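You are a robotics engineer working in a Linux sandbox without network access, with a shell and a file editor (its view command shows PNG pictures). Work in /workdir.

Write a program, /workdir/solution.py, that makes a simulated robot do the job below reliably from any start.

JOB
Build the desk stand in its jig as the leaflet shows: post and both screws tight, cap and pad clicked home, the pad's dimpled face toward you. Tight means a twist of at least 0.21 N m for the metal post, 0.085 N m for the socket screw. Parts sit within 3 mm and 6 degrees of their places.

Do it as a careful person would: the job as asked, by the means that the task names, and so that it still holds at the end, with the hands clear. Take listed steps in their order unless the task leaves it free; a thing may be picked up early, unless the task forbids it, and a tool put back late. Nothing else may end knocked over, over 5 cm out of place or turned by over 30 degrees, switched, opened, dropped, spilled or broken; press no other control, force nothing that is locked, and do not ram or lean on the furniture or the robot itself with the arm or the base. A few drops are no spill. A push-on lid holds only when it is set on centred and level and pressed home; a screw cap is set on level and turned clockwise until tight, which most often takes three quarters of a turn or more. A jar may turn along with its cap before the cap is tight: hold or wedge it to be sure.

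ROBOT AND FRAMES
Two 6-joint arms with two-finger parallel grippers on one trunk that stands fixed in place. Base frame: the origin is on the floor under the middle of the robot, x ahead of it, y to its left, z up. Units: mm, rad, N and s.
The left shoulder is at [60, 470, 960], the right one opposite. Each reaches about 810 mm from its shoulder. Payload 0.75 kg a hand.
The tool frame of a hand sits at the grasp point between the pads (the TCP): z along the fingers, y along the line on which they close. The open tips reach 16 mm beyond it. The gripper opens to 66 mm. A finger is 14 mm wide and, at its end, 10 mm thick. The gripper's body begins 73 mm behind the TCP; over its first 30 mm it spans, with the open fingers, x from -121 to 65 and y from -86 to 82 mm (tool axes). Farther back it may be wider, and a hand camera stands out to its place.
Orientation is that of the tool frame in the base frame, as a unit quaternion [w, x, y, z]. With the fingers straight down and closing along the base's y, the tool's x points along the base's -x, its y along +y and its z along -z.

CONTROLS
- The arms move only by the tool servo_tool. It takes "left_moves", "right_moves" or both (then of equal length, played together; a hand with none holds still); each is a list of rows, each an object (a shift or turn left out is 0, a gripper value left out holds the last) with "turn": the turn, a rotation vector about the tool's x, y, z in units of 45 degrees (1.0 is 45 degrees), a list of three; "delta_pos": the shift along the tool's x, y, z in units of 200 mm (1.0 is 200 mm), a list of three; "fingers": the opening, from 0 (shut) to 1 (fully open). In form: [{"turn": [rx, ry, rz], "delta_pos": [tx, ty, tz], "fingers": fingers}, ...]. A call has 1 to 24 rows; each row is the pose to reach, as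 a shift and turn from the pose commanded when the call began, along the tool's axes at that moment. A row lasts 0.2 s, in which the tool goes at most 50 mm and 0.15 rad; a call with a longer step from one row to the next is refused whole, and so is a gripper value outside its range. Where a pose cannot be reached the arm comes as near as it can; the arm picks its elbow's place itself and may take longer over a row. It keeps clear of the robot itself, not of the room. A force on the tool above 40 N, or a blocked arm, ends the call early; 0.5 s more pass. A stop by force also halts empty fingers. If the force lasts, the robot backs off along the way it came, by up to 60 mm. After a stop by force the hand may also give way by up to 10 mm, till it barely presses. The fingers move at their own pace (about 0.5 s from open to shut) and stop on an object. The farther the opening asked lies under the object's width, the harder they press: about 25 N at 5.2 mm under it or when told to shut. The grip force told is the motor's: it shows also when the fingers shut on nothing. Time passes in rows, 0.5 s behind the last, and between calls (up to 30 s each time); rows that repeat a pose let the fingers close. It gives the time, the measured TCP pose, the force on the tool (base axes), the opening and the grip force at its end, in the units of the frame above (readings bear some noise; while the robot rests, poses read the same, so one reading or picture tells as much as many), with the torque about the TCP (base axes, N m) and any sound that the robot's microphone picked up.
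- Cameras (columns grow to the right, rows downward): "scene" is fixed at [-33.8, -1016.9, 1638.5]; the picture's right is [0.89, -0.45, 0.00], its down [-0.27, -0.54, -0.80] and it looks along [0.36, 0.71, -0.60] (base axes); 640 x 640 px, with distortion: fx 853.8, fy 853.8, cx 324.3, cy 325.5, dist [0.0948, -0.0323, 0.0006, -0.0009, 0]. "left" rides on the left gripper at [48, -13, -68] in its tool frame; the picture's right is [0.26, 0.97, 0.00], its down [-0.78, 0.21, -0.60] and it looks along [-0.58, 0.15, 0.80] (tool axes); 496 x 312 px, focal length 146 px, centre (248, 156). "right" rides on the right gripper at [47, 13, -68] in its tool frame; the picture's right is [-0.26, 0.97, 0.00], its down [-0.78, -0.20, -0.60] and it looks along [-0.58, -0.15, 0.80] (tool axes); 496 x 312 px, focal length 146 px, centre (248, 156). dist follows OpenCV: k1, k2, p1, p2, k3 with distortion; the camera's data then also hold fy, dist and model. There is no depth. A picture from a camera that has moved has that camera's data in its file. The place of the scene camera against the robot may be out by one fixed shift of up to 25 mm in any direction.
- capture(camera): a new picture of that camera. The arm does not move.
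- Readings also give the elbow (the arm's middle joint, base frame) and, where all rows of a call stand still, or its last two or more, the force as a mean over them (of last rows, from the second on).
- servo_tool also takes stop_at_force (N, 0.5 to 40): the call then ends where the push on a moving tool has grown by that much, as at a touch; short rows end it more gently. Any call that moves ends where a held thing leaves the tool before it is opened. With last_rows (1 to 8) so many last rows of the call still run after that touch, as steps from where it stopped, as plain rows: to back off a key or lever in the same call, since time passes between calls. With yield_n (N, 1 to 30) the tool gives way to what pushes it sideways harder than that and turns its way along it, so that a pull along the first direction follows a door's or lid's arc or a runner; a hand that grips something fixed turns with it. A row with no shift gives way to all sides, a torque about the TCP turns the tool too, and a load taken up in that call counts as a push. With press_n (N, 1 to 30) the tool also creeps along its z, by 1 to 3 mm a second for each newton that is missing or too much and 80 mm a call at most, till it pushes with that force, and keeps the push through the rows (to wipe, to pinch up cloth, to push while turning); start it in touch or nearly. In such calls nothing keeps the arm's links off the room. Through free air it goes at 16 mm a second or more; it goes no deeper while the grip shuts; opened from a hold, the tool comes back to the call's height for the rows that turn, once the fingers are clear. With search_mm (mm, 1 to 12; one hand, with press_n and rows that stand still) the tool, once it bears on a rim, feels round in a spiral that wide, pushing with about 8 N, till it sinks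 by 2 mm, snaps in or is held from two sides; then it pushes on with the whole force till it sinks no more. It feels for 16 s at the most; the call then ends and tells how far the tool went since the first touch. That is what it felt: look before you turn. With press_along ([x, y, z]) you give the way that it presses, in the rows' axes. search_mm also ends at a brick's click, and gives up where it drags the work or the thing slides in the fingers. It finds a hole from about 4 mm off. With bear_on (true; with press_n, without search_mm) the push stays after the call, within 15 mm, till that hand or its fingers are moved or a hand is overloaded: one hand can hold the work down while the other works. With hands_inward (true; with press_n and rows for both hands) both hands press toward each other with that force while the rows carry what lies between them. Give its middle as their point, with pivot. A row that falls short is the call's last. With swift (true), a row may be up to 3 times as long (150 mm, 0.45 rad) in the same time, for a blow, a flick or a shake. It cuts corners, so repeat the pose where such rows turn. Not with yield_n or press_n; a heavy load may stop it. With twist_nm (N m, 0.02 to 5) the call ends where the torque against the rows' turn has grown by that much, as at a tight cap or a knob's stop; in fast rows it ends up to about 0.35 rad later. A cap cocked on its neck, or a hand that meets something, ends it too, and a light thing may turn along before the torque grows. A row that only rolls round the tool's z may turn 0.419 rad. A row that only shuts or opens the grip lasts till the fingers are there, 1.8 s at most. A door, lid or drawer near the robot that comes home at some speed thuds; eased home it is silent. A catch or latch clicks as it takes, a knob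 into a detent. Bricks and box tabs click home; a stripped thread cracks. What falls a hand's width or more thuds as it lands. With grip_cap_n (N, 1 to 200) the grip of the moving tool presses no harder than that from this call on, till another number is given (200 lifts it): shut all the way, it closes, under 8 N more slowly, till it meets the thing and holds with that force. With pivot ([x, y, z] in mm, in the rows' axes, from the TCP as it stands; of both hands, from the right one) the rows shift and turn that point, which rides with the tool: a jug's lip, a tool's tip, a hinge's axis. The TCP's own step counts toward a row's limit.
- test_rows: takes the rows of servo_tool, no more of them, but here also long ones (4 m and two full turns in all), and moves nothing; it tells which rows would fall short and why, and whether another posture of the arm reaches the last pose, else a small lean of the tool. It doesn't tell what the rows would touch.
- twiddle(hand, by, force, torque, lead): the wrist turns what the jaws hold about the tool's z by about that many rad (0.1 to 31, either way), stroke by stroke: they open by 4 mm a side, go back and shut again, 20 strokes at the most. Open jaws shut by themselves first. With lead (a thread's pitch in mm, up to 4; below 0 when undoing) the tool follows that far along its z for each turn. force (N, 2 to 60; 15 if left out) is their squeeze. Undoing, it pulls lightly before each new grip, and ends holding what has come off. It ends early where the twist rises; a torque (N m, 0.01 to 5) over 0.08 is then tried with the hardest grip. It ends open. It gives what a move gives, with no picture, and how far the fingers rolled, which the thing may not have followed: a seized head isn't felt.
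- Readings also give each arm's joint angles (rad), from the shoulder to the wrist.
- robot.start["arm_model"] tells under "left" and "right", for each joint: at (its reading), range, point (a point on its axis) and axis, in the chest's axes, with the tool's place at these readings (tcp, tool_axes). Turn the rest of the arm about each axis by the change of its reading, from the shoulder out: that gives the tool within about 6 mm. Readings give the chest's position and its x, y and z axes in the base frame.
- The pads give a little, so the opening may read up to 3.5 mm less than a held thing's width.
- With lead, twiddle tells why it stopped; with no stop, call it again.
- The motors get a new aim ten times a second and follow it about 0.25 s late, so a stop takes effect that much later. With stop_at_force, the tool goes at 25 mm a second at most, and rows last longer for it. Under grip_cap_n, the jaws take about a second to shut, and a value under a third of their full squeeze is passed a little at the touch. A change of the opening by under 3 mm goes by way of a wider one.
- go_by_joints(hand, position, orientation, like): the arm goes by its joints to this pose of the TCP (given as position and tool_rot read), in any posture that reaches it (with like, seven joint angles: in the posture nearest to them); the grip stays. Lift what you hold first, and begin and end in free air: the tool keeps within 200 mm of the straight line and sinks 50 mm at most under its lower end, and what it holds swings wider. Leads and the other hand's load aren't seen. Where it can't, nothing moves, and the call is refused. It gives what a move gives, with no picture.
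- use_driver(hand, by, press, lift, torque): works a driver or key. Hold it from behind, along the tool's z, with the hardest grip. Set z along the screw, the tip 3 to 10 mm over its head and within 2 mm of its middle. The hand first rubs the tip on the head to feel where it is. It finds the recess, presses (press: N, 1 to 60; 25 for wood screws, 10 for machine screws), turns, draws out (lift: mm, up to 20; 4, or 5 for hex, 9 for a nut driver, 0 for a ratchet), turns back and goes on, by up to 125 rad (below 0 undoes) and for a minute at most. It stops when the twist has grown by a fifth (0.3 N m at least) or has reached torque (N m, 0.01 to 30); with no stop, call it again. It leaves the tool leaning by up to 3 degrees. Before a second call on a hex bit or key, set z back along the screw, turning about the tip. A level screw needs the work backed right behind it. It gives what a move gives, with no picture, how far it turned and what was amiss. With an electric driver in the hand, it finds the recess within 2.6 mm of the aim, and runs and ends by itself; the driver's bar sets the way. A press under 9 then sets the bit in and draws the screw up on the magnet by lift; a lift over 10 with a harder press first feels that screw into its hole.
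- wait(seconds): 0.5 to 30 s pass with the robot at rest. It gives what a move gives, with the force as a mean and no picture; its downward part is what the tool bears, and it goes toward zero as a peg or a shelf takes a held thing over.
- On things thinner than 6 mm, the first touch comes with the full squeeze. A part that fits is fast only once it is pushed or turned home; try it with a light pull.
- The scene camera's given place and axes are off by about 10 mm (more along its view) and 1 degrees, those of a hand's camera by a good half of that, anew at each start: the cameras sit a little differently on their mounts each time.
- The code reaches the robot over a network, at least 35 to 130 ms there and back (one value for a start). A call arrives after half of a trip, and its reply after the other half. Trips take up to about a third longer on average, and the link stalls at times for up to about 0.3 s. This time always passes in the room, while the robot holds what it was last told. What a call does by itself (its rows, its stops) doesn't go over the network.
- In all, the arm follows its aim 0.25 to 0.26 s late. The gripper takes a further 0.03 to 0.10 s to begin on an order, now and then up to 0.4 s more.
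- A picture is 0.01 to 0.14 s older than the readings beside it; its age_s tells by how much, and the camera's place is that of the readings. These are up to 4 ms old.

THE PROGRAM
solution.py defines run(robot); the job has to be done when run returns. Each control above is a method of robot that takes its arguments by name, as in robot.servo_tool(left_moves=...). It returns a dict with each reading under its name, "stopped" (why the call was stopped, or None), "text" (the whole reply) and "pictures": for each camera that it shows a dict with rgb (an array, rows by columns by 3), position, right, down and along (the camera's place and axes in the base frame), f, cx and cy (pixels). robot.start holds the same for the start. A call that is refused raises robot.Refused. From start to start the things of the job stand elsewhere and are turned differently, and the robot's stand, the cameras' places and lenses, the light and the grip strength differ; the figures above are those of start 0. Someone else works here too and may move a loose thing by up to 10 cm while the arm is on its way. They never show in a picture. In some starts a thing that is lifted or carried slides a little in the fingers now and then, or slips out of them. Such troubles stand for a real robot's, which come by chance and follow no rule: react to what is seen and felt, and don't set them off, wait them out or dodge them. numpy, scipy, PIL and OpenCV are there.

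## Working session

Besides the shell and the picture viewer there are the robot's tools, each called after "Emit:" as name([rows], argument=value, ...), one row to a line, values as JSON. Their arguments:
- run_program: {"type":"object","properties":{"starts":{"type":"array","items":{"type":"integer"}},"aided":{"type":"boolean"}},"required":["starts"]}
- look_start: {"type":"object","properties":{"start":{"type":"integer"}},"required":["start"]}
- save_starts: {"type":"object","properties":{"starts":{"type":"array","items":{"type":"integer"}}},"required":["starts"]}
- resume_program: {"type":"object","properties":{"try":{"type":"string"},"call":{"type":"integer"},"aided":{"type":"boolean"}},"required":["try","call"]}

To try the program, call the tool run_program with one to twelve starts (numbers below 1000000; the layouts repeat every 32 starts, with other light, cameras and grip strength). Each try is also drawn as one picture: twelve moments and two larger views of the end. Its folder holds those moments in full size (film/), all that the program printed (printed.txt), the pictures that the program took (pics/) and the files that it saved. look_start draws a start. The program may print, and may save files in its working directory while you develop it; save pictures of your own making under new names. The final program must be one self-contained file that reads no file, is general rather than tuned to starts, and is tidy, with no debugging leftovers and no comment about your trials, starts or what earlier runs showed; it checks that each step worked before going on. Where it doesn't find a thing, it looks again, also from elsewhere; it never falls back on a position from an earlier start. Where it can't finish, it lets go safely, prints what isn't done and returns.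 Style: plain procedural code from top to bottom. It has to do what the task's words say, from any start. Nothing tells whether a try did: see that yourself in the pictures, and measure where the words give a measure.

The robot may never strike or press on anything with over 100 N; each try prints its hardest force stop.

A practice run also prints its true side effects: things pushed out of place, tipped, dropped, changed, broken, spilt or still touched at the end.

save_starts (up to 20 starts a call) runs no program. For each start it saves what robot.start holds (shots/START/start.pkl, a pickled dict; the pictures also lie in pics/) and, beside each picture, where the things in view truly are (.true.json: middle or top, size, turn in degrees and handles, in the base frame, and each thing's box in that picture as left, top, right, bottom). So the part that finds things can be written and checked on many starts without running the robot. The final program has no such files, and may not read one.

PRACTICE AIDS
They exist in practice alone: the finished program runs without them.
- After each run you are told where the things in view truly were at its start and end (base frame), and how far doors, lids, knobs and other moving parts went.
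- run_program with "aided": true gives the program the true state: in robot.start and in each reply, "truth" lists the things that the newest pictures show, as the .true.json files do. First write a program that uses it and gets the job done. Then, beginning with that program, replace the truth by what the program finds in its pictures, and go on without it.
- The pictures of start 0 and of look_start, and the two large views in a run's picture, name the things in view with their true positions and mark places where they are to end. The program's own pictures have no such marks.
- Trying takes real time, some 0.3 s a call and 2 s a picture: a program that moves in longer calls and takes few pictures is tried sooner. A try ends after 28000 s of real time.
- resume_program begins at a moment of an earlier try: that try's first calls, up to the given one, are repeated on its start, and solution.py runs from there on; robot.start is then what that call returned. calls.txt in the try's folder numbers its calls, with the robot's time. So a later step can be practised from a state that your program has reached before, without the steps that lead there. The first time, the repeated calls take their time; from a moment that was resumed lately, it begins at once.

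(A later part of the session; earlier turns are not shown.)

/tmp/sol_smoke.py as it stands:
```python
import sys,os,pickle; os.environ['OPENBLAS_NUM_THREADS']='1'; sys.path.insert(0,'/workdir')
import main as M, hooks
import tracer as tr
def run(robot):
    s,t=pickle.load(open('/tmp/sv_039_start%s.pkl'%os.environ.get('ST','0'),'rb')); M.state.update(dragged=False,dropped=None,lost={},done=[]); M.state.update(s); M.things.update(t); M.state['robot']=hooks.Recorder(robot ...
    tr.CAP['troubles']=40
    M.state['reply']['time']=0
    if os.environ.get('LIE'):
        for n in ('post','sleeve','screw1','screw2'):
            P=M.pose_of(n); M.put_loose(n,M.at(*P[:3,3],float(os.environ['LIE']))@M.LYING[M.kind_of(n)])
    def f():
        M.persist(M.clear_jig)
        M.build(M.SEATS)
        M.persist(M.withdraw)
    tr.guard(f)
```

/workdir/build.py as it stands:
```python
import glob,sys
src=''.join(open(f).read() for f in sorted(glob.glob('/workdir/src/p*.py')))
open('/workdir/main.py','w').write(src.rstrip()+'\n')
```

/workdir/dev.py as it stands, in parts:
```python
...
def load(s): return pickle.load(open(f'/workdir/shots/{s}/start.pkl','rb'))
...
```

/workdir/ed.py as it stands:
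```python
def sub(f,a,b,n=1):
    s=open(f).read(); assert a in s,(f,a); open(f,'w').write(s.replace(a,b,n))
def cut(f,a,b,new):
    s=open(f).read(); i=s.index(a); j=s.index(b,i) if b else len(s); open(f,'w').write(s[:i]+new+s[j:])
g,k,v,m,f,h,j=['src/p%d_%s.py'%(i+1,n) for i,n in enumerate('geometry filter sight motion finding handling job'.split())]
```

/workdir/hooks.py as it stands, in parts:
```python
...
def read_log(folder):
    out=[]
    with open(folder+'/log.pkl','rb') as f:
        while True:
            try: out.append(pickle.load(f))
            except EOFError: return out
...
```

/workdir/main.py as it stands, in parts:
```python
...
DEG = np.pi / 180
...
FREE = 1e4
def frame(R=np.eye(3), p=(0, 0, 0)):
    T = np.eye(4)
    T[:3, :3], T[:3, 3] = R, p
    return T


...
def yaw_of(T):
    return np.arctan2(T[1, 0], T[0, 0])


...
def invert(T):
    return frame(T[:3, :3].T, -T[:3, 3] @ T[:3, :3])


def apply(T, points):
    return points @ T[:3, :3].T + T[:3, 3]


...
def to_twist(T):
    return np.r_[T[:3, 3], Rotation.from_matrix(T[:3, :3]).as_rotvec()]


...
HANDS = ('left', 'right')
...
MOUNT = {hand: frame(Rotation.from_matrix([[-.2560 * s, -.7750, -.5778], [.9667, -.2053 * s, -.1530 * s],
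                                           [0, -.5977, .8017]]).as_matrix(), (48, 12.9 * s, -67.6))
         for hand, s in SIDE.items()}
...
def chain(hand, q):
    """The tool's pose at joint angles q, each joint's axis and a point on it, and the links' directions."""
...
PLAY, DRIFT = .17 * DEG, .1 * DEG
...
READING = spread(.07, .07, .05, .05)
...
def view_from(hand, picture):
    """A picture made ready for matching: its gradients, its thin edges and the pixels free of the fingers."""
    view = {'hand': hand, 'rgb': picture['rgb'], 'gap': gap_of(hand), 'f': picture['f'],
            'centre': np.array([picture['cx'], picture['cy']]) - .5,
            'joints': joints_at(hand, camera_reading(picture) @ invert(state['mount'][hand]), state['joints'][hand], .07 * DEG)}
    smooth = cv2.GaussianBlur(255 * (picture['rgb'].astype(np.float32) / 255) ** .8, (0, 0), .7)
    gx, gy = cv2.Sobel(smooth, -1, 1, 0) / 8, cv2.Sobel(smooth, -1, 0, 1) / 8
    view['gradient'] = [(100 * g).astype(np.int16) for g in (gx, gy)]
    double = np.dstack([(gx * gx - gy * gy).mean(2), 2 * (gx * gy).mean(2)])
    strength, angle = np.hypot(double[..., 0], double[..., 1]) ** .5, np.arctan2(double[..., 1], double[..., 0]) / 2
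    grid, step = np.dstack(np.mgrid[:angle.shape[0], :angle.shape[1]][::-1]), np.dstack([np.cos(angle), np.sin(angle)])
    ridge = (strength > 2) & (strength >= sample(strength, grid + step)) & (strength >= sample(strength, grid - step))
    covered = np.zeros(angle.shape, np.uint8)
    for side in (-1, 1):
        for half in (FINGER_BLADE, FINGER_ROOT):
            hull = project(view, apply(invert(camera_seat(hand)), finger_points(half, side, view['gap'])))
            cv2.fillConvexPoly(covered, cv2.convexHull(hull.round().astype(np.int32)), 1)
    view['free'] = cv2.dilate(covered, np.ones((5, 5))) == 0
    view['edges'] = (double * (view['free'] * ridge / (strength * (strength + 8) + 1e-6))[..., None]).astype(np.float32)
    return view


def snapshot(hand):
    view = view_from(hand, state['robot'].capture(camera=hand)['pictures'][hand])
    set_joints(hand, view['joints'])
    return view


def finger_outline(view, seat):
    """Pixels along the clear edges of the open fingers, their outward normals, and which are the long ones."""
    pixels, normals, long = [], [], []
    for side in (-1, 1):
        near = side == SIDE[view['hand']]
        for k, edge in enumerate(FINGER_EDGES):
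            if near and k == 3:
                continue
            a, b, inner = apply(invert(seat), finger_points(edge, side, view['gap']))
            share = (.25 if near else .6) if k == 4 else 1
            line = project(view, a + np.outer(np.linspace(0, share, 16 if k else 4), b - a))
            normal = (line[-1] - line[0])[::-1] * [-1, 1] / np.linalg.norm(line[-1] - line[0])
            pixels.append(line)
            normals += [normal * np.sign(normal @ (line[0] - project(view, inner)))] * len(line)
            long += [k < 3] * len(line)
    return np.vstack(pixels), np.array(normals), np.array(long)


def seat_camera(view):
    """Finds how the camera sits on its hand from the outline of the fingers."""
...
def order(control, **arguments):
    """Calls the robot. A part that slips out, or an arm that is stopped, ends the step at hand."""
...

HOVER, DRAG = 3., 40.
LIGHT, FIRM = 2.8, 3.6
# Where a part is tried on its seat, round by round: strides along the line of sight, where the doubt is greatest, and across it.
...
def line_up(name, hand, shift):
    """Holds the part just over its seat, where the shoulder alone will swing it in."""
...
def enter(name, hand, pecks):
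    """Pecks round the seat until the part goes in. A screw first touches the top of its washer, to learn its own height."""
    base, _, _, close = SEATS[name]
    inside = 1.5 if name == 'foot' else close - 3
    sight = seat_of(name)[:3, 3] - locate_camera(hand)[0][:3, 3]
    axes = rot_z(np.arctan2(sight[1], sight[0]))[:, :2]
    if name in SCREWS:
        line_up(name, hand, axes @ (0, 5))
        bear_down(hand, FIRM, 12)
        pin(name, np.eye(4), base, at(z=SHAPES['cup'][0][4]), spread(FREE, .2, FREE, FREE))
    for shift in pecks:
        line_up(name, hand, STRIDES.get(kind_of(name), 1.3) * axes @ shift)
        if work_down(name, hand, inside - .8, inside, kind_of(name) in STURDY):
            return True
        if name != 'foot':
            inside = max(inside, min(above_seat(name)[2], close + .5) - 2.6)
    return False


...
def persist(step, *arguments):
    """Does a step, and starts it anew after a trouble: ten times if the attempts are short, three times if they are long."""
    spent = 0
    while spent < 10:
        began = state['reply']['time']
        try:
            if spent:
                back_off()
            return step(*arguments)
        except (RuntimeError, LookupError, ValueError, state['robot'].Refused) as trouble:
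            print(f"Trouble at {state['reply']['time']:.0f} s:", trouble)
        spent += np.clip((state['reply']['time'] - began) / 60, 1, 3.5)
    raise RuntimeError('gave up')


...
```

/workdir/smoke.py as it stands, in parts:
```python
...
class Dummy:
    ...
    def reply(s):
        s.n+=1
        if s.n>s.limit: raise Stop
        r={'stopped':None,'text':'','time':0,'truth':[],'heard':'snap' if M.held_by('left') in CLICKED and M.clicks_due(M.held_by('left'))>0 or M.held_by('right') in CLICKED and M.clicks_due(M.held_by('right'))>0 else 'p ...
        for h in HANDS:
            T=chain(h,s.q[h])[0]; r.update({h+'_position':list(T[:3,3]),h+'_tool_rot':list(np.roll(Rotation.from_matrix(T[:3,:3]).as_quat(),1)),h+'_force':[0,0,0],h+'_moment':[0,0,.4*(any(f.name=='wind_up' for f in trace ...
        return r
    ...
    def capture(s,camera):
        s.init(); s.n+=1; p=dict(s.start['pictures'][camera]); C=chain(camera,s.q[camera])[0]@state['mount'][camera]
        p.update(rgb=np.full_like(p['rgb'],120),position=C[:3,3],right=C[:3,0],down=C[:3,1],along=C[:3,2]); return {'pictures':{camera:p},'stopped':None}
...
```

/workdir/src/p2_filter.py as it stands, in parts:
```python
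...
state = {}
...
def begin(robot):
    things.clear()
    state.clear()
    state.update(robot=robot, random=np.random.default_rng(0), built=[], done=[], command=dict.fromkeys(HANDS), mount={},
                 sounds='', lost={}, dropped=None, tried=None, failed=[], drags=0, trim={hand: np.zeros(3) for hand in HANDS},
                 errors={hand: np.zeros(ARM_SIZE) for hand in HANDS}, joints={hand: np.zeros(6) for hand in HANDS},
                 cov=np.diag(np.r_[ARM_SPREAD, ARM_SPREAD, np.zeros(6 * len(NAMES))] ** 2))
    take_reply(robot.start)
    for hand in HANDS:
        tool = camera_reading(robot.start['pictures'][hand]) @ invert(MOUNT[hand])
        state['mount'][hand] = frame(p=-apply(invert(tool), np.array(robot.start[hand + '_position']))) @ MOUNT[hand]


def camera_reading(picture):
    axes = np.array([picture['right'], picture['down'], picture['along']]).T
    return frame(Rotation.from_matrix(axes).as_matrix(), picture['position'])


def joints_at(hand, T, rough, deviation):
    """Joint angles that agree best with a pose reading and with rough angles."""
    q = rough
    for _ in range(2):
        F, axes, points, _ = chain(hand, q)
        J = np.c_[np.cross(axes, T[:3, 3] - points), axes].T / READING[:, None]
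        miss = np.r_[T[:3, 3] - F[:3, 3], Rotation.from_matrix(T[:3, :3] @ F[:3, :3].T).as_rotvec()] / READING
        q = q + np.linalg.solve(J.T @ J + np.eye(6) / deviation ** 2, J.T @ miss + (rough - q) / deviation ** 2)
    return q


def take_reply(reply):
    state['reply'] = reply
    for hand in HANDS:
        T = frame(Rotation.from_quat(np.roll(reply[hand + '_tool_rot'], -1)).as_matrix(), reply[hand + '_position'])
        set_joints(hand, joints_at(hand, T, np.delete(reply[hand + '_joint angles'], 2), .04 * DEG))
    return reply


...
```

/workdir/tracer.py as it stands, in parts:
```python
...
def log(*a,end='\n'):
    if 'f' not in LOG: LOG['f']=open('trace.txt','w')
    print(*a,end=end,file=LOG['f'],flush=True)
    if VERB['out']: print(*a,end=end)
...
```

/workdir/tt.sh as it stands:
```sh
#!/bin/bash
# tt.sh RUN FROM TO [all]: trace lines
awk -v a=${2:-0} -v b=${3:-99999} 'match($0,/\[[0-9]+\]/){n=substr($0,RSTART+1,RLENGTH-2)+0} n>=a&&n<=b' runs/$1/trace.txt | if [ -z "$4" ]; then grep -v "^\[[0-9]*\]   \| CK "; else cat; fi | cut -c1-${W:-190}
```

```bash
cd /workdir; grep -H "enter pad" runs/0[0-4]*/trace.txt | grep -v "^runs/045" | sed 's/trace.txt:[^[]*//' | cut -c1-140 | tail -20; ./tt.sh 057_start141 1925 2082 all | cut -c1-170 | grep -v "CK" | tail -48; ls runs/057_start141/o_* | tail -4; ls runs/057_start141/pics | wc -l
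```

```text
runs/037_start0/[1856] enter pad True (1.9 0.4 14.3) gap 7.3 est[ 417 -217  937] err(0.4 -2.3 -1.8) tilt 1 yaw -90/-90
runs/039_start0/[1451] enter pad True  (0.7 -0.0 15.1) gap 7.3 est[ 416 -220  935] err(-0.5 -4.0 -0.8) tilt 1 yaw -90/-90
runs/039_start11/[1602] enter pad True  (2.0 -1.1 17.3) gap 7.6 est[ 416 -221  937] err(4.1 1.9 -3.0) tilt 1 yaw -90/-90
runs/039_start11/[1662] enter pad True  (1.3 0.0 16.7) gap 7.0 est[ 415 -220  937] err(1.8 -1.8 16.7) tilt 1 yaw -90/-91
runs/039_start11/[1716] enter pad True  (0.9 -0.1 16.3) gap 7.2 est[ 414 -220  936] err(2.0 -0.7 16.3) tilt 2 yaw -89/-90
runs/042_start24/[1649] enter pad True (1.3 -0.3 14.8) gap 7.4 est[ 413 -213  935] err(-4.6 2.5 -2.4) tilt 2 yaw -90/-90
runs/042_start27/[1492] enter pad True (0.3 -0.4 16.1) gap 7.2 est[ 369 -269  937] err(4.6 -0.3 -1.6) tilt 1 yaw -90/-90
runs/042_start28/[1723] enter pad False (-1.9 -1.1 19.7) gap 7.4 est[ 357 -270  940] err(-4.1 0.4 -0.1) tilt 2 yaw -90/-90
runs/042_start28/[1975] enter pad False (-1.8 -1.1 19.5) gap 7.4 est[ 355 -270  941] err(-2.3 1.3 2.2) tilt 1 yaw -90/-90
runs/043_start13/[1500] enter pad True (1.6 -0.2 11.7) gap 7.5 est[ 415 -272  933] err(-0.6 -6.2 -1.2) tilt 2 yaw -91/-90
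runs/043_start18/[1669] enter pad True (0.8 0.8 16.4) gap 7.3 est[ 408 -212  936] err(-9.2 4.9 -1.5) tilt 2 yaw -89/-90
runs/043_start54/[1670] enter pad True (0.3 2.8 17.3) gap 7.4 est[ 423 -211  938] err(7.7 2.3 -2.1) tilt 1 yaw -89/-89
runs/043_start54/[1721] enter pad True (1.5 0.8 16.1) gap 7.3 est[ 424 -212  937] err(8.0 1.5 -3.4) tilt 1 yaw -89/-89
runs/043_start60/[1506] enter pad True (0.3 0.2 14.7) gap 6.9 est[ 361 -268  935] err(-5.5 -1.2 0.1) tilt 2 yaw -90/-90
runs/044_start21/[1870] enter pad True (1.6 0.4 16.7) gap 7.5 est[ 364 -115  937] err(-4.3 -0.4 -2.9) tilt 1 yaw -90/-90
runs/044_start21/[1964] enter pad True (0.4 0.4 13.1) gap 7.5 est[ 362 -115  934] err(-4.5 0.0 -0.4) tilt 2 yaw -90/-89
runs/044_start25/[1833] enter pad True (0.0 0.1 13.1) gap 7.2 est[ 366 -268  934] err(-1.0 0.5 -1.2) tilt 2 yaw -90/-89
runs/044_start5/[1754] enter pad True (0.9 0.1 15.9) gap 7.7 est[ 369 -222  936] err(2.8 -4.0 -2.8) tilt 2 yaw -90/-90
runs/044_start63/[2047] enter pad True (0.4 -0.6 14.1) gap 7.3 est[ 366 -165  934] err(-1.4 1.1 3.2) tilt 2 yaw -90/-90
runs/044_start8/[1721] enter pad True (-0.1 0.2 16.6) gap 7.4 est[ 360 -167  938] err(-3.7 0.4 -1.3) tilt 2 yaw -90/-90
[1966]   look r pad:0.41 in(4.2 -0.5 106.9) lean(-0.3 0.3) 
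[1966] pick pad   gap 7.3 est[ 540 -491  803] err(-2.7 -7.1 -0.8) tilt 0 yaw -94/-93
[1968]   look r pad:0.42 in(3.8 -0.7 106.6) lean(-0.1 -1.1) (-2.4 0.3 47.1)
[1970]   look r pad:0.45 in(4.0 -0.7 106.5) lean(0.1 -1.0) (-0.5 -0.2 30.5)
[1970] bring pad  (-0.5 -0.2 30.5) gap 7.3 est[ 413 -273  951] err(-0.6 -3.5 -1.4) tilt 1 yaw -90/-90
[1976]   settle 2 (0.2 -0.4 -0.1) trim (-0.9 -0.3 -0.4) stretch 499
[1977]   look r pad:0.43 in(3.9 -0.7 106.4) lean(0.1 -1.2) (-1.2 -0.2 24.9)
[1980]   settle 1 (-0.1 0.4 0.4) trim (-0.8 -0.5 -0.6) stretch 499
[1981]   look r pad:0.44 in(3.9 -0.7 106.4) lean(0.2 -1.2) (-1.3 0.7 25.1)
[1987]   settle 2 (-0.4 -0.1 0.4) trim (-0.9 -0.2 -0.4) stretch 499
[1988]   look r arm:0.24 pad:0.44 in(3.8 -0.7 106.4) lean(0.2 -1.1) (-1.8 0.1 24.9)
[1991]   settle 1 (0.3 0.3 0.9) trim (-1.0 -0.4 -0.9) stretch 499
[1992]   look r pad:0.43 in(3.8 -0.7 106.4) lean(0.3 -1.1) (-1.0 0.3 25.4)
[1992] (-0.5 -0.2 30.5) lined (-1.0 0.3 25.4) play (-0.9 0.1 -0.6 0.8 0.6 -0.4)
s6:5.3 s5:1.9 s2:-0.0 [1999]   look r pad:0.45 in(4.0 -0.6 106.3) lean(1.3 -0.5) (-0.6 0.0 18.0)
[2005]   settle 2 (0.6 0.1 -0.4) trim (-1.1 -0.2 -0.6) stretch 498
[2006]   look r pad:0.44 in(3.8 -0.6 106.3) lean(0.1 -1.2) (-1.0 0.2 22.3)
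[2015]   settle 3 (0.2 0.0 -0.6) trim (-1.3 -0.5 -0.2) stretch 498
[2016]   look r pad:0.44 in(3.8 -0.7 106.3) lean(0.1 -1.2) (-1.2 0.2 21.6)
[2019]   settle 1 (0.2 -0.1 -0.1) trim (-1.4 -0.4 -0.1) stretch 498
[2020]   look r pad:0.44 in(3.7 -0.7 106.3) lean(0.2 -1.1) (-1.3 0.2 22.2)
[2023]   settle 1 (-0.0 -0.0 -0.1) trim (-1.4 -0.4 -0.1) stretch 499
[2024]   look r pad:0.44 in(3.7 -0.7 106.3) lean(0.3 -1.2) (-1.5 0.2 22.3)
[2024] (-0.6 0.0 18.0) lined (-1.5 0.2 22.3) play (-1.1 -0.2 -0.6 1.0 0.7 -0.6)
s6:3.9 s3:0.1 [2029]   look r arm:0.22 pad:0.45 in(4.4 -0.4 106.4) lean(1.0 -0.8) (-1.3 -0.4 18.5)
[2035]   settle 2 (-0.3 -0.3 -0.3) trim (-1.1 0.0 -0.1) stretch 500
[2036]   look r pad:0.45 in(4.4 -0.5 106.4) lean(0.8 -1.0) (-1.6 1.2 22.1)
[2042]   settle 2 (-0.3 -0.2 -0.3) trim (-1.2 0.0 -0.2) stretch 500
[2043]   look r pad:0.46 in(4.5 -0.5 106.4) lean(0.5 -1.0) (-1.3 1.6 22.5)
[2049]   settle 2 (-0.0 -0.2 0.4) trim (-0.9 0.0 -0.3) stretch 500
[2050]   look r pad:0.47 in(4.5 -0.5 106.4) lean(0.7 -1.0) (-1.4 1.3 22.8)
[2053]   settle 1 (0.2 0.3 0.5) trim (-1.0 -0.1 -0.6) stretch 500
[2054]   look r pad:0.47 in(4.5 -0.5 106.4) lean(0.5 -0.9) (-0.8 2.0 23.1)
[2054] (-1.3 -0.4 18.5) lined (-0.8 2.0 23.1) play (-1.4 -0.2 -0.4 1.2 0.8 -1.0)
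s6:4.8 s3:0.2 [2059]   look r pad:0.46 in(4.4 -0.5 106.4) lean(1.1 -0.7) (-0.5 2.1 18.7)
[2062]   settle 1 (-0.3 0.2 -0.4) trim (-0.9 -0.2 -0.4) stretch 499
[2063]   look r arm:0.23 pad:0.46 in(4.5 -0.5 106.4) lean(0.6 -1.1) (-2.0 -1.6 22.2)
[2066]   settle 1 (0.2 0.0 0.4) trim (-1.0 -0.2 -0.7) stretch 499
[2067]   look r pad:0.47 in(4.5 -0.5 106.4) lean(0.8 -1.0) (-1.7 -1.6 22.9)
[2070]   settle 1 (-0.2 0.1 0.4) trim (-0.9 -0.3 -0.9) stretch 499
[2071]   look r arm:0.22 pad:0.45 in(4.5 -0.5 106.4) lean(0.9 -1.1) (-1.9 -1.6 23.3)
[2074]   settle 1 (-0.1 -0.4 -0.5) trim (-0.8 -0.1 -0.6) stretch 500
[2075]   look r pad:0.46 in(4.5 -0.5 106.4) lean(0.9 -1.0) (-1.9 -1.9 22.7)
[2075] (-0.5 2.1 18.7) lined (-1.9 -1.9 22.7) play (-1.6 -0.2 -0.5 1.3 0.5 -1.0)
s6:3.9 s4:0.4 [2080]   look r pad:0.47 in(4.5 -0.4 106.4) lean(1.5 -0.7) (-1.7 -1.9 18.4)
[2080] enter pad False (-1.7 -1.9 18.4) gap 7.3 est[ 413 -275  938] err(-1.4 -4.8 -1.6) tilt 2 yaw -90/-90
[2082]   look r pad:0.44 in(4.6 -0.5 106.4) lean(1.3 -0.6) (-1.6 -0.8 44.3)
[2082] !! ENOUGH time
runs/057_start141/o_1707_bring_screw2.jpg
runs/057_start141/o_1771_seated_screw2.jpg
runs/057_start141/o_1966_pick_pad.jpg
runs/057_start141/o_1970_bring_pad.jpg
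0ls: cannot access 'runs/057_start141/pics': No such file or directory
```

```bash
cd /workdir; python - <<'P'
import re
L=[l.split() for l in open('runs/058_start163/calls.txt')]
s=''
for l in L:
    if len(l)>3 and 1900<float(l[1])<3200:
        s+={'servo_tool':'S','go_by_joints':'g','wait':'w','capture':'C'}.get(l[3],'?')
s=s.replace('ggw','.').replace('gw','v')
print(s)
P
```

```text
wCvv.C.C..C..CvvSvSSCSCSCSC.SSSSSSSC.SSSSSSSCSSSSSSSC.SSSSSSS.SSSSSSSC.SSSSSSSC.SSSSSSSSSSSSSSC.SSSSSSSC.SSSSSSSC.SSSSSSSC.SSSSSC.SSSSSSSSSSSSSC.SSSSSSSSSSSSSC.SSSSSSSSSSSSSC...SSSSSSSSSSSSSCSCSCSC..SSCSCSC..C.C.C.CvvC..C.C...C.CvvC..C..C...C..CvvC..C.C...C..CvvCSCSC..C...C..C...CvvC.C..C...C...CvvC..C.C..C.CvvC.C.C.C.CvC.C.C.C.CvvCSCSC..C...C.C...CvvC..C...C.C...CvvC.C...C.C...CvvC..C.C..C.CvvC..C...C..C..CvvC..C..C.C.CvvC..C..C...C..CvvC..C...C.C.CvvC.C...C.C..CvvCSCSC..C...C...C.CvvvC..C.C.C...CvvC..C.C...C..CvvC..C.C...C.CvvCSCSC..C.C.C.CvvC..C.C.C.CvvC.C...C...C..CvvC.C.C...C.CvvC..C...C.C...CvvCSCSC.C.C.C.CvvC.C...C...C...CvvC..C..C..C.CvvC..C.C.C.CvvC..C.C..C...CvvC..C.C...C.CvvC..C..C.C..CvvC..C..C...C.CvvC.C.C.C..CvvvCSCS..vvS.vvS.vv
```

```bash
cd /workdir; cat > t69.py <<'E'
import sys,os; os.environ['OPENBLAS_NUM_THREADS']='1'
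import hooks, main as M
from main import *
np.set_printoptions(suppress=True,precision=2,linewidth=200)
for run,a,b in (('057_start141',1975,2030),('057_start146',885,945),('057_start133',1586,1620),('057_start143',1791,1828)):
    L=hooks.read_log('/workdir/runs/'+run)
    class R: start=L[0][3]
    begin(R); print(run)
    for n,name,k,r in L:
        if not a<=n<=b: continue
        if name!='capture':
            if 'left_position' in r: take_reply(r); rep=r
        else:
            h=k['camera']; p=r['pictures'][h]; q0=state['joints'][h].copy()
            T=camera_reading(p)@invert(state['mount'][h]); q=joints_at(h,T,q0,.07*DEG)
            A,B=chain(h,q0)[0],chain(h,q)[0]
            Tr=frame(Rotation.from_quat(np.roll(rep[h+'_tool_rot'],-1)).as_matrix(),rep[h+'_position'])
            d=to_twist(invert(Tr)@T)
            print(n,'dq',(q-q0)/DEG,'tip',apply(B,np.array([0,0,108.]))-apply(A,np.array([0,0,108.])),'raw',d[:3],d[3:]/DEG)
E
python t69.py 2>&1 | tail -40; sed -n 60,172p src/p2_filter.py
```

```text
Traceback (most recent call last):
  File "/workdir/t69.py", line 6, in <module>
    L=hooks.read_log('/workdir/runs/'+run)
  File "/workdir/hooks.py", line 25, in read_log
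    with open(folder+'/log.pkl','rb') as f:
         ~~~~^^^^^^^^^^^^^^^^^^^^^^^^
FileNotFoundError: [Errno 2] No such file or directory: '/workdir/runs/057_start141/log.pkl'


def set_joints(hand, q):
    """Notes new joint readings. The play of each joint that moved is unknown again, and its offset drifts."""
    moved = abs(q - state['joints'][hand])
    kept = np.exp(-.25 * (moved / PLAY) ** 2)
    offsets, slots, cov = SLOT[hand][:6], SLOT[hand][6:12], state['cov']
    cov[offsets, offsets] += DRIFT ** 2 * np.minimum(moved + moved.mean(), 1)
    cov[slots] *= kept[:, None]
    cov[:, slots] *= kept
    cov[slots, slots] += PLAY ** 2 * (1 - kept ** 2)
    state['errors'][hand][6:12] *= kept
    state['joints'][hand] = q


def error_basis(hand, q):
    _, axes, _, links = chain(hand, q)
    moments = axes @ np.cross(UP, links).T
    basis = np.c_[np.eye(6), np.eye(6), np.zeros((6, len(SAG)))]
    for k, (joint, link) in enumerate(SAG):
        basis[joint, 12 + k] = moments[joint, link]
    return basis


def locate(name):
    """The true pose of a hand, a thing or the room (None), and how it hangs on the filter's state."""
    J = np.zeros((6, SIZE))
    if name is None:
        return np.eye(4), J
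    if name in HANDS:
        q = state['joints'][name]
        basis = error_basis(name, q)
        T, axes, points, _ = chain(name, q + basis @ state['errors'][name][:-6])
        J[:, SLOT[name][:-6]] = np.c_[np.cross(points, axes), axes].T @ basis
        return T, J
    T, J = locate(things[name]['on'])
    T = T @ things[name]['pose']
    J[:, SLOT[name]] = adjoint(T)
    return T, J


def pose_of(name):
    return pose_of(things[name]['on']) @ things[name]['pose'] if name in things else locate(name)[0]


def camera_seat(hand):
    d = state['errors'][hand][-6:]
    return frame(from_twist(d)[:3, :3] @ MOUNT[hand][:3, :3], MOUNT[hand][:3, 3] + d[:3])


def locate_camera(hand):
    T, J = locate(hand)
    seat = camera_seat(hand)
    J[:, SLOT[hand][-6:]] = adjoint(T @ frame(p=seat[:3, 3]))
    return T @ seat, J


def correct(J, information, twist):
    """Kalman step for a measured twist that hangs on the state by J."""
    PJ = state['cov'] @ J.T
    gain = PJ @ np.linalg.solve(np.eye(6) + information @ J @ PJ, information)
    change, cov = gain @ twist, state['cov'] - gain @ PJ.T
    state['cov'] = (cov + cov.T) / 2
    for hand in HANDS:
        state['errors'][hand] += change[SLOT[hand]]
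    for name, thing in things.items():
        thing['pose'] = thing['pose'] @ from_twist(change[SLOT[name]])


def loosen(name, deviations, axes=np.eye(4)):
    """Adds doubt to a thing's pose, given in axes that are placed in the thing's own frame."""
    A = adjoint(axes)
    state['cov'][np.ix_(SLOT[name], SLOT[name])] += A @ np.diag(deviations ** 2) @ A.T


def shift_doubt(name, pose, side, turn, height=.1):
    """The covariance of a loose thing that may have shifted and turned on the ground."""
    A = adjoint(frame(pose[:3, :3].T, BALL[kind_of(name)][0]))
    return A @ np.diag(spread(side, height, height, turn * (is_lying(pose) or kind_of(name) not in ROUND)) ** 2) @ A.T


def loosen_on_ground(name, side, turn, height=.1):
    state['cov'][np.ix_(SLOT[name], SLOT[name])] += shift_doubt(name, pose_of(name), side, turn, height)


def put(name, on, pose, deviations):
    """Starts a thing afresh at a pose on another one."""
    things[name] = {'on': on, 'pose': pose}
    state['cov'][SLOT[name]] = 0
    state['cov'][:, SLOT[name]] = 0
    loosen(name, deviations)


def put_loose(name, pose, height=.1):
    put(name, None, pose, np.zeros(6))
    loosen_on_ground(name, 3, 6, height)


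def hand_over(name, on):
    """From now on the thing rides on another one, or on a hand, or on the room."""
    (T, J), (base, base_J) = locate(name), locate(on)
    A = np.eye(SIZE)
    A[SLOT[name]] = adjoint(invert(T)) @ (J - base_J)
    state['cov'] = A @ state['cov'] @ A.T
    things[name] = {'on': on, 'pose': invert(base) @ T}


def pin(name, spot, base, place, deviations):
    """Tells the filter that a spot of a thing lies at a place of its base, within the deviations."""
    (T, J), (B, base_J) = locate(name), locate(base)
    T, B = T @ spot, B @ place
    correct(adjoint(invert(B)) @ (J - base_J), np.diag(deviations ** -2.), -to_twist(invert(B) @ T))
```

```bash
cd /workdir; ls -la runs/*/log.pkl 2>/dev/null | tail -12 | awk '{print $5,$9}'; ls shots | head -40 | tr '\n' ' '; cat > t70.py <<'E'
import pickle,glob
from main import *
np.set_printoptions(suppress=True,precision=2,linewidth=200)
for f in sorted(glob.glob('shots/*/start.pkl'))[:12]:
    s=pickle.load(open(f,'rb')); out=[]
    for h in HANDS:
        Tr=frame(Rotation.from_quat(np.roll(s[h+'_tool_rot'],-1)).as_matrix(),s[h+'_position'])
        d=to_twist(invert(Tr)@camera_reading(s['pictures'][h])@invert(MOUNT[h])); out+=[d[:3],d[3:]/DEG]
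    print(f,*out)
print(s['pictures']['right']['right'],s['pictures']['right']['position'],READING,PLAY/DEG)
E
python t70.py; grep -n "^MOUNT\|^READING\|^PLAY" -A2 main.py | cut -c1-220
```

```text
10923783 runs/055_start106/log.pkl
8329992 runs/055_start113/log.pkl
10594047 runs/055_start115/log.pkl
8413392 runs/055_start96/log.pkl
8289660 runs/055_start97/log.pkl
10475888 runs/055_start98/log.pkl
8670990 runs/055_start99/log.pkl
9128355 runs/056_start104/log.pkl
9141412 runs/056_start105/log.pkl
12030981 runs/056_start107/log.pkl
9610209 runs/056_start110/log.pkl
19597720 runs/057_start136/log.pkl
0 1 10 11 12 13 14 15 16 17 18 19 2 20 21 22 23 24 25 26 27 28 29 3 30 31 4 5 6 7 8 9 shots/0/start.pkl [ 0.22  0.39 -0.12] [ 0.    0.04 -0.01] [-0.07  0.38  0.4 ] [ 0.    0.1  -0.01]
shots/1/start.pkl [-0.75  1.33 -0.06] [0.11 0.13 0.01] [-1.41 -0.18  1.03] [0.01 0.06 0.02]
shots/10/start.pkl [ 0.27 -0.37 -0.11] [-0.02  0.12  0.07] [ 0.42 -0.09  0.91] [-0.06  0.11  0.13]
shots/11/start.pkl [-0.69  0.83 -0.02] [0.02 0.1  0.13] [-1.14 -0.25  0.77] [-0.07  0.14  0.16]
shots/12/start.pkl [-0.52 -0.86  0.17] [ 0.04  0.1  -0.03] [ 0.33 -1.36  1.27] [0.07 0.01 0.06]
shots/13/start.pkl [-0.13 -0.56 -0.28] [-0.02  0.13 -0.1 ] [ 0.21 -0.44  0.84] [-0.04  0.09 -0.  ]
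shots/14/start.pkl [-1.09 -0.62 -0.14] [-0.08  0.09 -0.07] [-0.04 -1.    0.86] [-0.1   0.15 -0.04]
shots/15/start.pkl [-0.85 -0.52 -0.09] [-0.11  0.09 -0.11] [-0.34 -1.04  0.73] [-0.13  0.1   0.04]
shots/16/start.pkl [-0.43  1.45 -0.01] [0.02 0.03 0.02] [-0.78  0.23  1.01] [-0.02  0.14  0.05]
shots/17/start.pkl [ 0.16  0.4  -0.26] [ 0.03  0.   -0.01] [0.1  0.38 0.73] [ 0.05 -0.01 -0.01]
shots/18/start.pkl [-1.37  0.31 -0.1 ] [-0.04 -0.    0.07] [-0.73 -0.91  0.89] [0.   0.03 0.07]
shots/19/start.pkl [ 0.43 -0.31 -0.12] [ 0.    0.1  -0.04] [ 0.41 -0.07  0.57] [0.05 0.04 0.03]
[ 0.25  0.97 -0.01] [ 309.1 -203.7 1103.4] [0.07 0.07 0.07 0.   0.   0.  ] 0.17
92:MOUNT = {hand: frame(Rotation.from_matrix([[-.2560 * s, -.7750, -.5778], [.9667, -.2053 * s, -.1530 * s],
93-                                           [0, -.5977, .8017]]).as_matrix(), (48, 12.9 * s, -67.6))
94-         for hand, s in SIDE.items()}
--
341:PLAY, DRIFT = .17 * DEG, .1 * DEG
342-ARM_SPREAD = np.r_[np.array([1.2, 1.2, 1.2, 2, 2, 2]) * DEG, [PLAY] * 6,
343-                   np.array([.6, .7, .4, .6, .5, 1.2, 1.2, .4, .4, .4]) * DEG, spread(5, 6.5, .5, .5)]
--
349:READING = spread(.07, .07, .05, .05)
350-
351-state = {}
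```

```bash
cd /workdir; cat > t69.py <<'E'
import sys,os; os.environ['OPENBLAS_NUM_THREADS']='1'
import hooks, main as M
from main import *
np.set_printoptions(suppress=True,precision=2,linewidth=200)
for run in ('057_start136','055_start97','056_start107'):
    L=hooks.read_log('/workdir/runs/'+run)
    class R: start=L[0][3]
    begin(R); print(run,{h:(state['mount'][h]-MOUNT[h])[:3,3] for h in HANDS}); c=0; rows=[]
    for n,name,k,r in L[1:]:
        if name!='capture':
            if 'left_position' in r: take_reply(r); rep=r; last=name
        else:
            h=k['camera']; p=r['pictures'][h]; q0=state['joints'][h].copy()
            T=camera_reading(p)@invert(state['mount'][h]); q=joints_at(h,T,q0,.07*DEG)
            A,B=chain(h,q0)[0],chain(h,q)[0]
            Tr=frame(Rotation.from_quat(np.roll(rep[h+'_tool_rot'],-1)).as_matrix(),rep[h+'_position'])
            d=to_twist(invert(Tr)@T); c+=1
            if c%(5 if '136' in run else 4)==0: print(n,h[0],last[:4],'tip',apply(B,np.array([0,0,108.]))-apply(A,np.array([0,0,108.])),'tool',d[:3],'base',(T-Tr)[:3,3],d[3:]/DEG,'yaw %.0f'%(yaw_of(T)/DEG),'chain',(A-Tr)[:3,3])
print([k for k in r] if 0 else list(p))
E
python t69.py 2>&1 | tail -40
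```

```text
057_start136 {'left': array([-1.22,  0.64, -0.22]), 'right': array([-0.89, -0.65,  0.74])}
15 l serv tip [ 0.19  0.44 -0.67] tool [0.13 0.4  0.63] base [ 0.26  0.31 -0.64] [-0.06  0.07 -0.12] yaw 145 chain [ 0.01 -0.03  0.01]
25 l serv tip [ 0.18  0.26 -0.6 ] tool [-0.04  0.22  0.65] base [ 0.25  0.18 -0.62] [-0.05 -0.01 -0.11] yaw 170 chain [-0.01 -0.01 -0.03]
36 r serv tip [-0.03 -0.23 -0.06] tool [ 0.14 -0.17  0.02] base [-0.01 -0.21 -0.05] [-0.06  0.01  0.02] yaw -145 chain [0.01 0.01 0.01]
46 r serv tip [ 0.18  0.33 -0.21] tool [0.   0.2  0.23] base [ 0.15  0.15 -0.22] [-0.19  0.04 -0.06] yaw 155 chain [-0.03 -0.01 -0.03]
56 r serv tip [ 0.1  -0.77 -0.15] tool [ 0.6  -0.27  0.14] base [ 0.12 -0.65 -0.15] [0.06 0.1  0.02] yaw -104 chain [ 0.    0.03 -0.  ]
68 l serv tip [ 1.91  0.53 -0.38] tool [ 1.77 -0.59  0.33] base [ 1.78  0.51 -0.4 ] [ 0.02  0.12 -0.08] yaw -2 chain [ 0.01  0.01 -0.02]
81 l serv tip [ 1.02 -0.48  0.46] tool [ 0.48 -0.93  0.09] base [ 0.89 -0.43  0.35] [ 0.06  0.07 -0.05] yaw -94 chain [-0.01 -0.03 -0.02]
108 l serv tip [ 1.44 -0.41  0.55] tool [ 0.4  -1.32  0.14] base [ 1.26 -0.35  0.45] [ 0.1  -0.09 -0.03] yaw -98 chain [0.   0.   0.02]
121 l serv tip [ 1.41 -0.49  0.48] tool [ 0.46 -1.28  0.13] base [ 1.25 -0.41  0.37] [ 0.13  0.03 -0.1 ] yaw -94 chain [-0.03  0.   -0.  ]
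148 l serv tip [ 1.33 -0.42  0.66] tool [ 0.47 -1.24  0.03] base [ 1.16 -0.35  0.54] [ 0.03  0.04 -0.06] yaw -98 chain [-0.01  0.01  0.01]
161 l serv tip [ 1.45 -0.86  0.42] tool [ 0.76 -1.35  0.43] base [ 1.35 -0.82  0.26] [ 0.03 -0.02 -0.04] yaw -94 chain [ 0.05 -0.06 -0.02]
200 l serv tip [ 1.23 -0.77  0.36] tool [ 0.64 -1.15  0.38] base [ 1.16 -0.7   0.21] [-0.02  0.05 -0.05] yaw -94 chain [ 0.05 -0.03 -0.03]
225 l serv tip [ 1.37 -0.66  0.55] tool [ 0.58 -1.27  0.36] base [ 1.24 -0.63  0.36] [0.07 0.08 0.01] yaw -98 chain [ 0.01 -0.04 -0.05]
238 l serv tip [ 1.05 -0.55  0.74] tool [ 0.59 -1.01 -0.15] base [ 0.92 -0.43  0.61] [ 0.14  0.11 -0.09] yaw -94 chain [-0.02  0.03 -0.03]
263 l serv tip [ 1.32 -0.43  0.12] tool [ 0.27 -1.15  0.42] base [ 1.2  -0.38  0.  ] [ 0.14  0.07 -0.03] yaw -94 chain [ 0.01  0.01 -0.02]
055_start97 {'left': array([ 0.59, -0.15, -0.23]), 'right': array([0.12, 0.37, 0.86])}
13 l serv tip [ 0.17  0.17 -0.1 ] tool [-0.12  0.11  0.09] base [ 0.12  0.11 -0.09] [-0.08 -0.05 -0.06] yaw 180 chain [-0.03  0.02  0.  ]
21 l serv tip [-0.12  0.58  0.22] tool [-0.18  0.49 -0.19] base [-0.07  0.49  0.26] [-0.12  0.09 -0.08] yaw -165 chain [ 0.02 -0.01  0.02]
30 r serv tip [-0.68 -0.72  0.25] tool [ 0.31 -0.91 -0.29] base [-0.61 -0.75  0.28] [-0.01  0.1  -0.1 ] yaw 160 chain [-0.01 -0.01  0.04]
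38 r serv tip [-0.68  0.03  0.38] tool [ 0.5  -0.2  -0.57] base [-0.65 -0.09  0.42] [-0.12  0.06  0.  ] yaw 170 chain [ 0.01 -0.02  0.03]
46 r serv tip [-1.01 -0.28 -0.18] tool [ 0.6  -0.62 -0.08] base [-0.8  -0.31 -0.11] [-0.05  0.12 -0.01] yaw 155 chain [0.04 0.02 0.01]
55 r serv tip [ 0.03  0.06 -0.08] tool [-0.03 -0.04  0.06] base [ 0.05 -0.01 -0.05] [-0.07  0.03 -0.02] yaw -141 chain [-0.01 -0.06  0.03]
056_start107 {'left': array([ 0.59,  0.49, -0.04]), 'right': array([-0.26,  0.35,  0.67])}
13 l serv tip [0.07 0.13 0.24] tool [-0.11  0.16 -0.26] base [0.11 0.16 0.26] [-0.01  0.07 -0.07] yaw 180 chain [-0.01 -0.01  0.01]
21 l serv tip [-0.08  0.55  0.66] tool [-0.37  0.57 -0.56] base [-0.11  0.56  0.67] [0.01 0.07 0.06] yaw -165 chain [-0.03  0.03  0.01]
30 r serv tip [-0.14  0.24 -0.18] tool [0.2  0.13 0.23] base [-0.14  0.19 -0.23] [-0.11  0.    0.04] yaw 160 chain [-0.02 -0.01 -0.03]
38 r serv tip [-0.28  0.18  0.24] tool [ 0.19  0.06 -0.32] base [-0.25  0.11  0.26] [-0.02  0.1   0.05] yaw 169 chain [-0.   -0.01 -0.  ]
46 r serv tip [-0.51  0.38  0.11] tool [ 0.52  0.09 -0.3 ] base [-0.49  0.33  0.13] [-0.06  0.07  0.05] yaw 155 chain [-0.04 -0.01 -0.01]
54 r serv tip [-0.67 -0.14 -0.11] tool [ 0.52 -0.04 -0.38] base [-0.62 -0.16  0.01] [0.02 0.15 0.04] yaw -169 chain [-0.02  0.    0.04]
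65 r serv tip [-0.85  0.62 -0.27] tool [ 0.55 -0.75  0.31] base [-0.75  0.55 -0.29] [-0.01  0.09 -0.  ] yaw 90 chain [ 0.   -0.01 -0.  ]
86 r serv tip [-0.63  0.56 -0.29] tool [ 0.71 -0.41  0.22] base [-0.57  0.55 -0.31] [0.03 0.06 0.02] yaw 104 chain [ 0.01  0.01 -0.02]
94 r serv tip [0.64 0.78 0.08] tool [-0.63 -0.8   0.06] base [0.61 0.81 0.07] [-0.04  0.11  0.02] yaw -75 chain [ 0.01  0.02 -0.02]
104 r serv tip [-0.24  1.74 -0.27] tool [-0.81 -1.49  0.32] base [-0.28  1.68 -0.27] [ 0.03  0.11 -0.05] yaw -19 chain [-0.06 -0.01  0.01]
126 r serv tip [-0.04 -0.11  0.08] tool [ 0.04 -0.11 -0.08] base [-0.05 -0.11  0.07] [-0.06  0.01 -0.05] yaw 178 chain [-0.01 -0.01 -0.01]
['position', 'right', 'down', 'along', 'f', 'cx', 'cy', 'age_s', 'rgb', 'png']
```

```bash
cd /workdir; cat > t71.py <<'E'
import sys,os,glob; os.environ['OPENBLAS_NUM_THREADS']='1'
import hooks, m058 as M
from m058 import *
np.set_printoptions(suppress=True,precision=2,linewidth=200)
fs=sorted(glob.glob('runs/04*/log.pkl')+glob.glob('runs/05*/log.pkl'),key=os.path.getsize)[::-1]
for f in fs[:14]:
    L=hooks.read_log(os.path.dirname(f))
    class R: start=L[0][3]
    rep=None; A=[];P=[];W=[]
    try: begin(R)
    except Exception as e: continue
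    for n,name,k,r in L[1:]:
        if name!='capture':
            if 'left_position' in r: rep=r; last=name
        elif rep:
            take_reply(rep); h=k['camera']; p=r['pictures'][h]; T=chain(h,state['joints'][h])[0]
            A.append(Rotation.from_matrix(np.array([p['right'],p['down'],p['along']])@(T@MOUNT[h])[:3,:3]).magnitude()/DEG)
            P.append(np.linalg.norm((camera_reading(p)-T@state['mount'][h])[:3,3]))
    if A: print(f[5:-8],len(A),'angle',np.percentile(A,[50,90,100]),'n>.35:',int((np.array(A)>.35).sum()),'pos',np.percentile(P,[50,90,100]))
E
timeout 40 python t71.py
cat > e59.py <<'E'
from ed import *
sub(k,"command=dict.fromkeys(HANDS), mount={},\n","command=dict.fromkeys(HANDS),\n")
cut(k,"    for hand in HANDS:\n        tool = camera_reading(","def joints_at(","\n\n")
sub(k,"def joints_at(hand, T, rough, deviation):","def joints_at(hand, T, rough, deviation=.04 * DEG):")
sub(k,"np.delete(reply[hand + '_joint angles'], 2), .04 * DEG))","np.delete(reply[hand + '_joint angles'], 2)))")
sub(v,"""            'centre': np.array([picture['cx'], picture['cy']]) - .5,
            'joints': joints_at(hand, camera_reading(picture) @ invert(state['mount'][hand]), state['joints'][hand], .07 * DEG)}""",
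"""            'centre': np.array([picture['cx'], picture['cy']]) - .5, 'joints': state['joints'][hand]}""")
cut(v,"def snapshot(hand):","def finger_outline(",'''def snapshot(hand):
    """A view that is placed by the arm's last readings, as the arm is steered by those. It is retaken if the hand has turned since."""
    take_reply(state['reply'])
    picture = state['robot'].capture(camera=hand)['pictures'][hand]
    camera = chain(hand, state['joints'][hand])[0] @ MOUNT[hand]
    if Rotation.from_matrix([picture[axis] @ camera[:3, :3] for axis in ('right', 'down', 'along')]).magnitude() > .4 * DEG:
        order('wait', seconds=.5)
        picture = state['robot'].capture(camera=hand)['pictures'][hand]
    return view_from(hand, picture)


''')
sub(h,"HOVER, DRAG = 3., 40.\n","HOVER, DRAG, TIME_LIMIT = 3., 40., 2750\n")
sub(h,"    for shift in pecks:\n        line_up(","    for shift in pecks:\n        if state['reply']['time'] > TIME_LIMIT:\n            raise RuntimeError('the time is up')\n        line_up(")
sub(j,"        spent += np.clip((state['reply']['time'] - began) / 60, 1, 3.5)\n","        now = state['reply']['time']\n        spent += np.clip((now - began) / 60, 1, 3.5) if now < TIME_LIMIT else 5\n")
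E
python e59.py; python build.py; grep -n "camera_reading\|'mount'" main.py tracer.py smoke.py sol_smoke.py dbg.py hooks.py| cut -c1-200; sed -n 21,36p src/p2_filter.py
```

```text
044_start2 160 angle [0.14 0.17 0.23] n>.35: 0 pos [0.72 1.56 1.9 ]
043_start33 163 angle [0.1  0.15 0.2 ] n>.35: 0 pos [0.76 1.34 2.1 ]
045_start10 153 angle [0.07 0.12 0.15] n>.35: 0 pos [0.7  1.25 2.26]
054_start46 130 angle [0.11 0.14 0.25] n>.35: 0 pos [1.14 1.82 2.59]
042_start25 116 angle [0.07 0.13 0.19] n>.35: 0 pos [1.02 1.75 1.98]
042_start26 99 angle [0.18 0.23 0.26] n>.35: 0 pos [1.02 1.47 1.75]
054_start19 94 angle [0.07 0.1  0.13] n>.35: 0 pos [0.46 0.95 1.4 ]
040_start12 94 angle [0.11 0.15 0.19] n>.35: 0 pos [0.81 1.88 2.3 ]
040_start20 87 angle [0.08 0.12 0.15] n>.35: 0 pos [0.74 1.65 2.13]
042_start30 86 angle [0.07 0.1  0.12] n>.35: 0 pos [1.59 2.52 2.73]
040_start16 79 angle [0.08 0.12 0.16] n>.35: 0 pos [0.56 1.13 1.47]
057_start136 77 angle [0.08 0.13 0.16] n>.35: 0 pos [0.85 1.43 2.06]
040_start17 70 angle [0.08 0.11 0.15] n>.35: 0 pos [0.61 1.33 1.48]
040_start15 60 angle [0.13 0.17 0.2 ] n>.35: 0 pos [0.76 1.76 2.29]
smoke.py:34:        s.init(); s.n+=1; p=dict(s.start['pictures'][camera]); C=chain(camera,s.q[camera])[0]@state['mount'][camera]
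def begin(robot):
    things.clear()
    state.clear()
    state.update(robot=robot, random=np.random.default_rng(0), built=[], done=[], command=dict.fromkeys(HANDS),
                 sounds='', lost={}, dropped=None, tried=None, failed=[], drags=0, trim={hand: np.zeros(3) for hand in HANDS},
                 errors={hand: np.zeros(ARM_SIZE) for hand in HANDS}, joints={hand: np.zeros(6) for hand in HANDS},
                 cov=np.diag(np.r_[ARM_SPREAD, ARM_SPREAD, np.zeros(6 * len(NAMES))] ** 2))
    take_reply(robot.start)


def joints_at(hand, T, rough, deviation=.04 * DEG):
    """Joint angles that agree best with a pose reading and with rough angles."""
    q = rough
    for _ in range(2):
        F, axes, points, _ = chain(hand, q)
        J = np.c_[np.cross(axes, T[:3, 3] - points), axes].T / READING[:, None]
```

```bash
cd /workdir; cat > e60.py <<'E'
from ed import *
sub(j,"if now < TIME_LIMIT else 5","if now < TIME_LIMIT else FREE")
sub(k,"def joints_at(hand, T, rough, deviation=.04 * DEG):","def joints_at(hand, T, rough):")
sub(k,"    q = rough\n","    q, deviation = rough, .04 * DEG\n")
sub('smoke.py',"state['mount'][camera]","MOUNT[camera]")
E
python e60.py; python build.py; cp sol_smoke.py solution.py; (ST=12 timeout 70 python smoke.py 5000 1500 2>&1 | tail -4 | cut -c1-200) &
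cat > t72.py <<'E'
import pickle
import main as M
from main import *
s=pickle.load(open('shots/3/start.pkl','rb'))
class R:
    start=s
    def capture(self,camera): return {'pictures':{camera:s['pictures'][camera]}}
    def wait(self,seconds): print('WAITED'); return dict(s,stopped=None)
begin(R())
for hand in HANDS:
    seat_camera(view_from(hand,s['pictures'][hand])); v=snapshot(hand); print(hand,v['joints'].round(2),state['errors'][hand][-6:].round(2))
E
python t72.py; wait; cp main.py solution.py; cp main.py m059.py; rm -rf src_059; cp -r src src_059; python -m pyflakes solution.py 2>&1 | head -3
```

```text
left [0.88 0.14 1.47 0.   1.54 0.88] [ 1.94  0.95 -4.37  0.    0.01 -0.01]
right [0.94 0.43 1.05 0.   1.68 0.93] [-2.55  2.11 -0.07  0.01  0.    0.  ]
[819] DRAGGED 1  
 39 s
python3.13: No module named pyflakes
```

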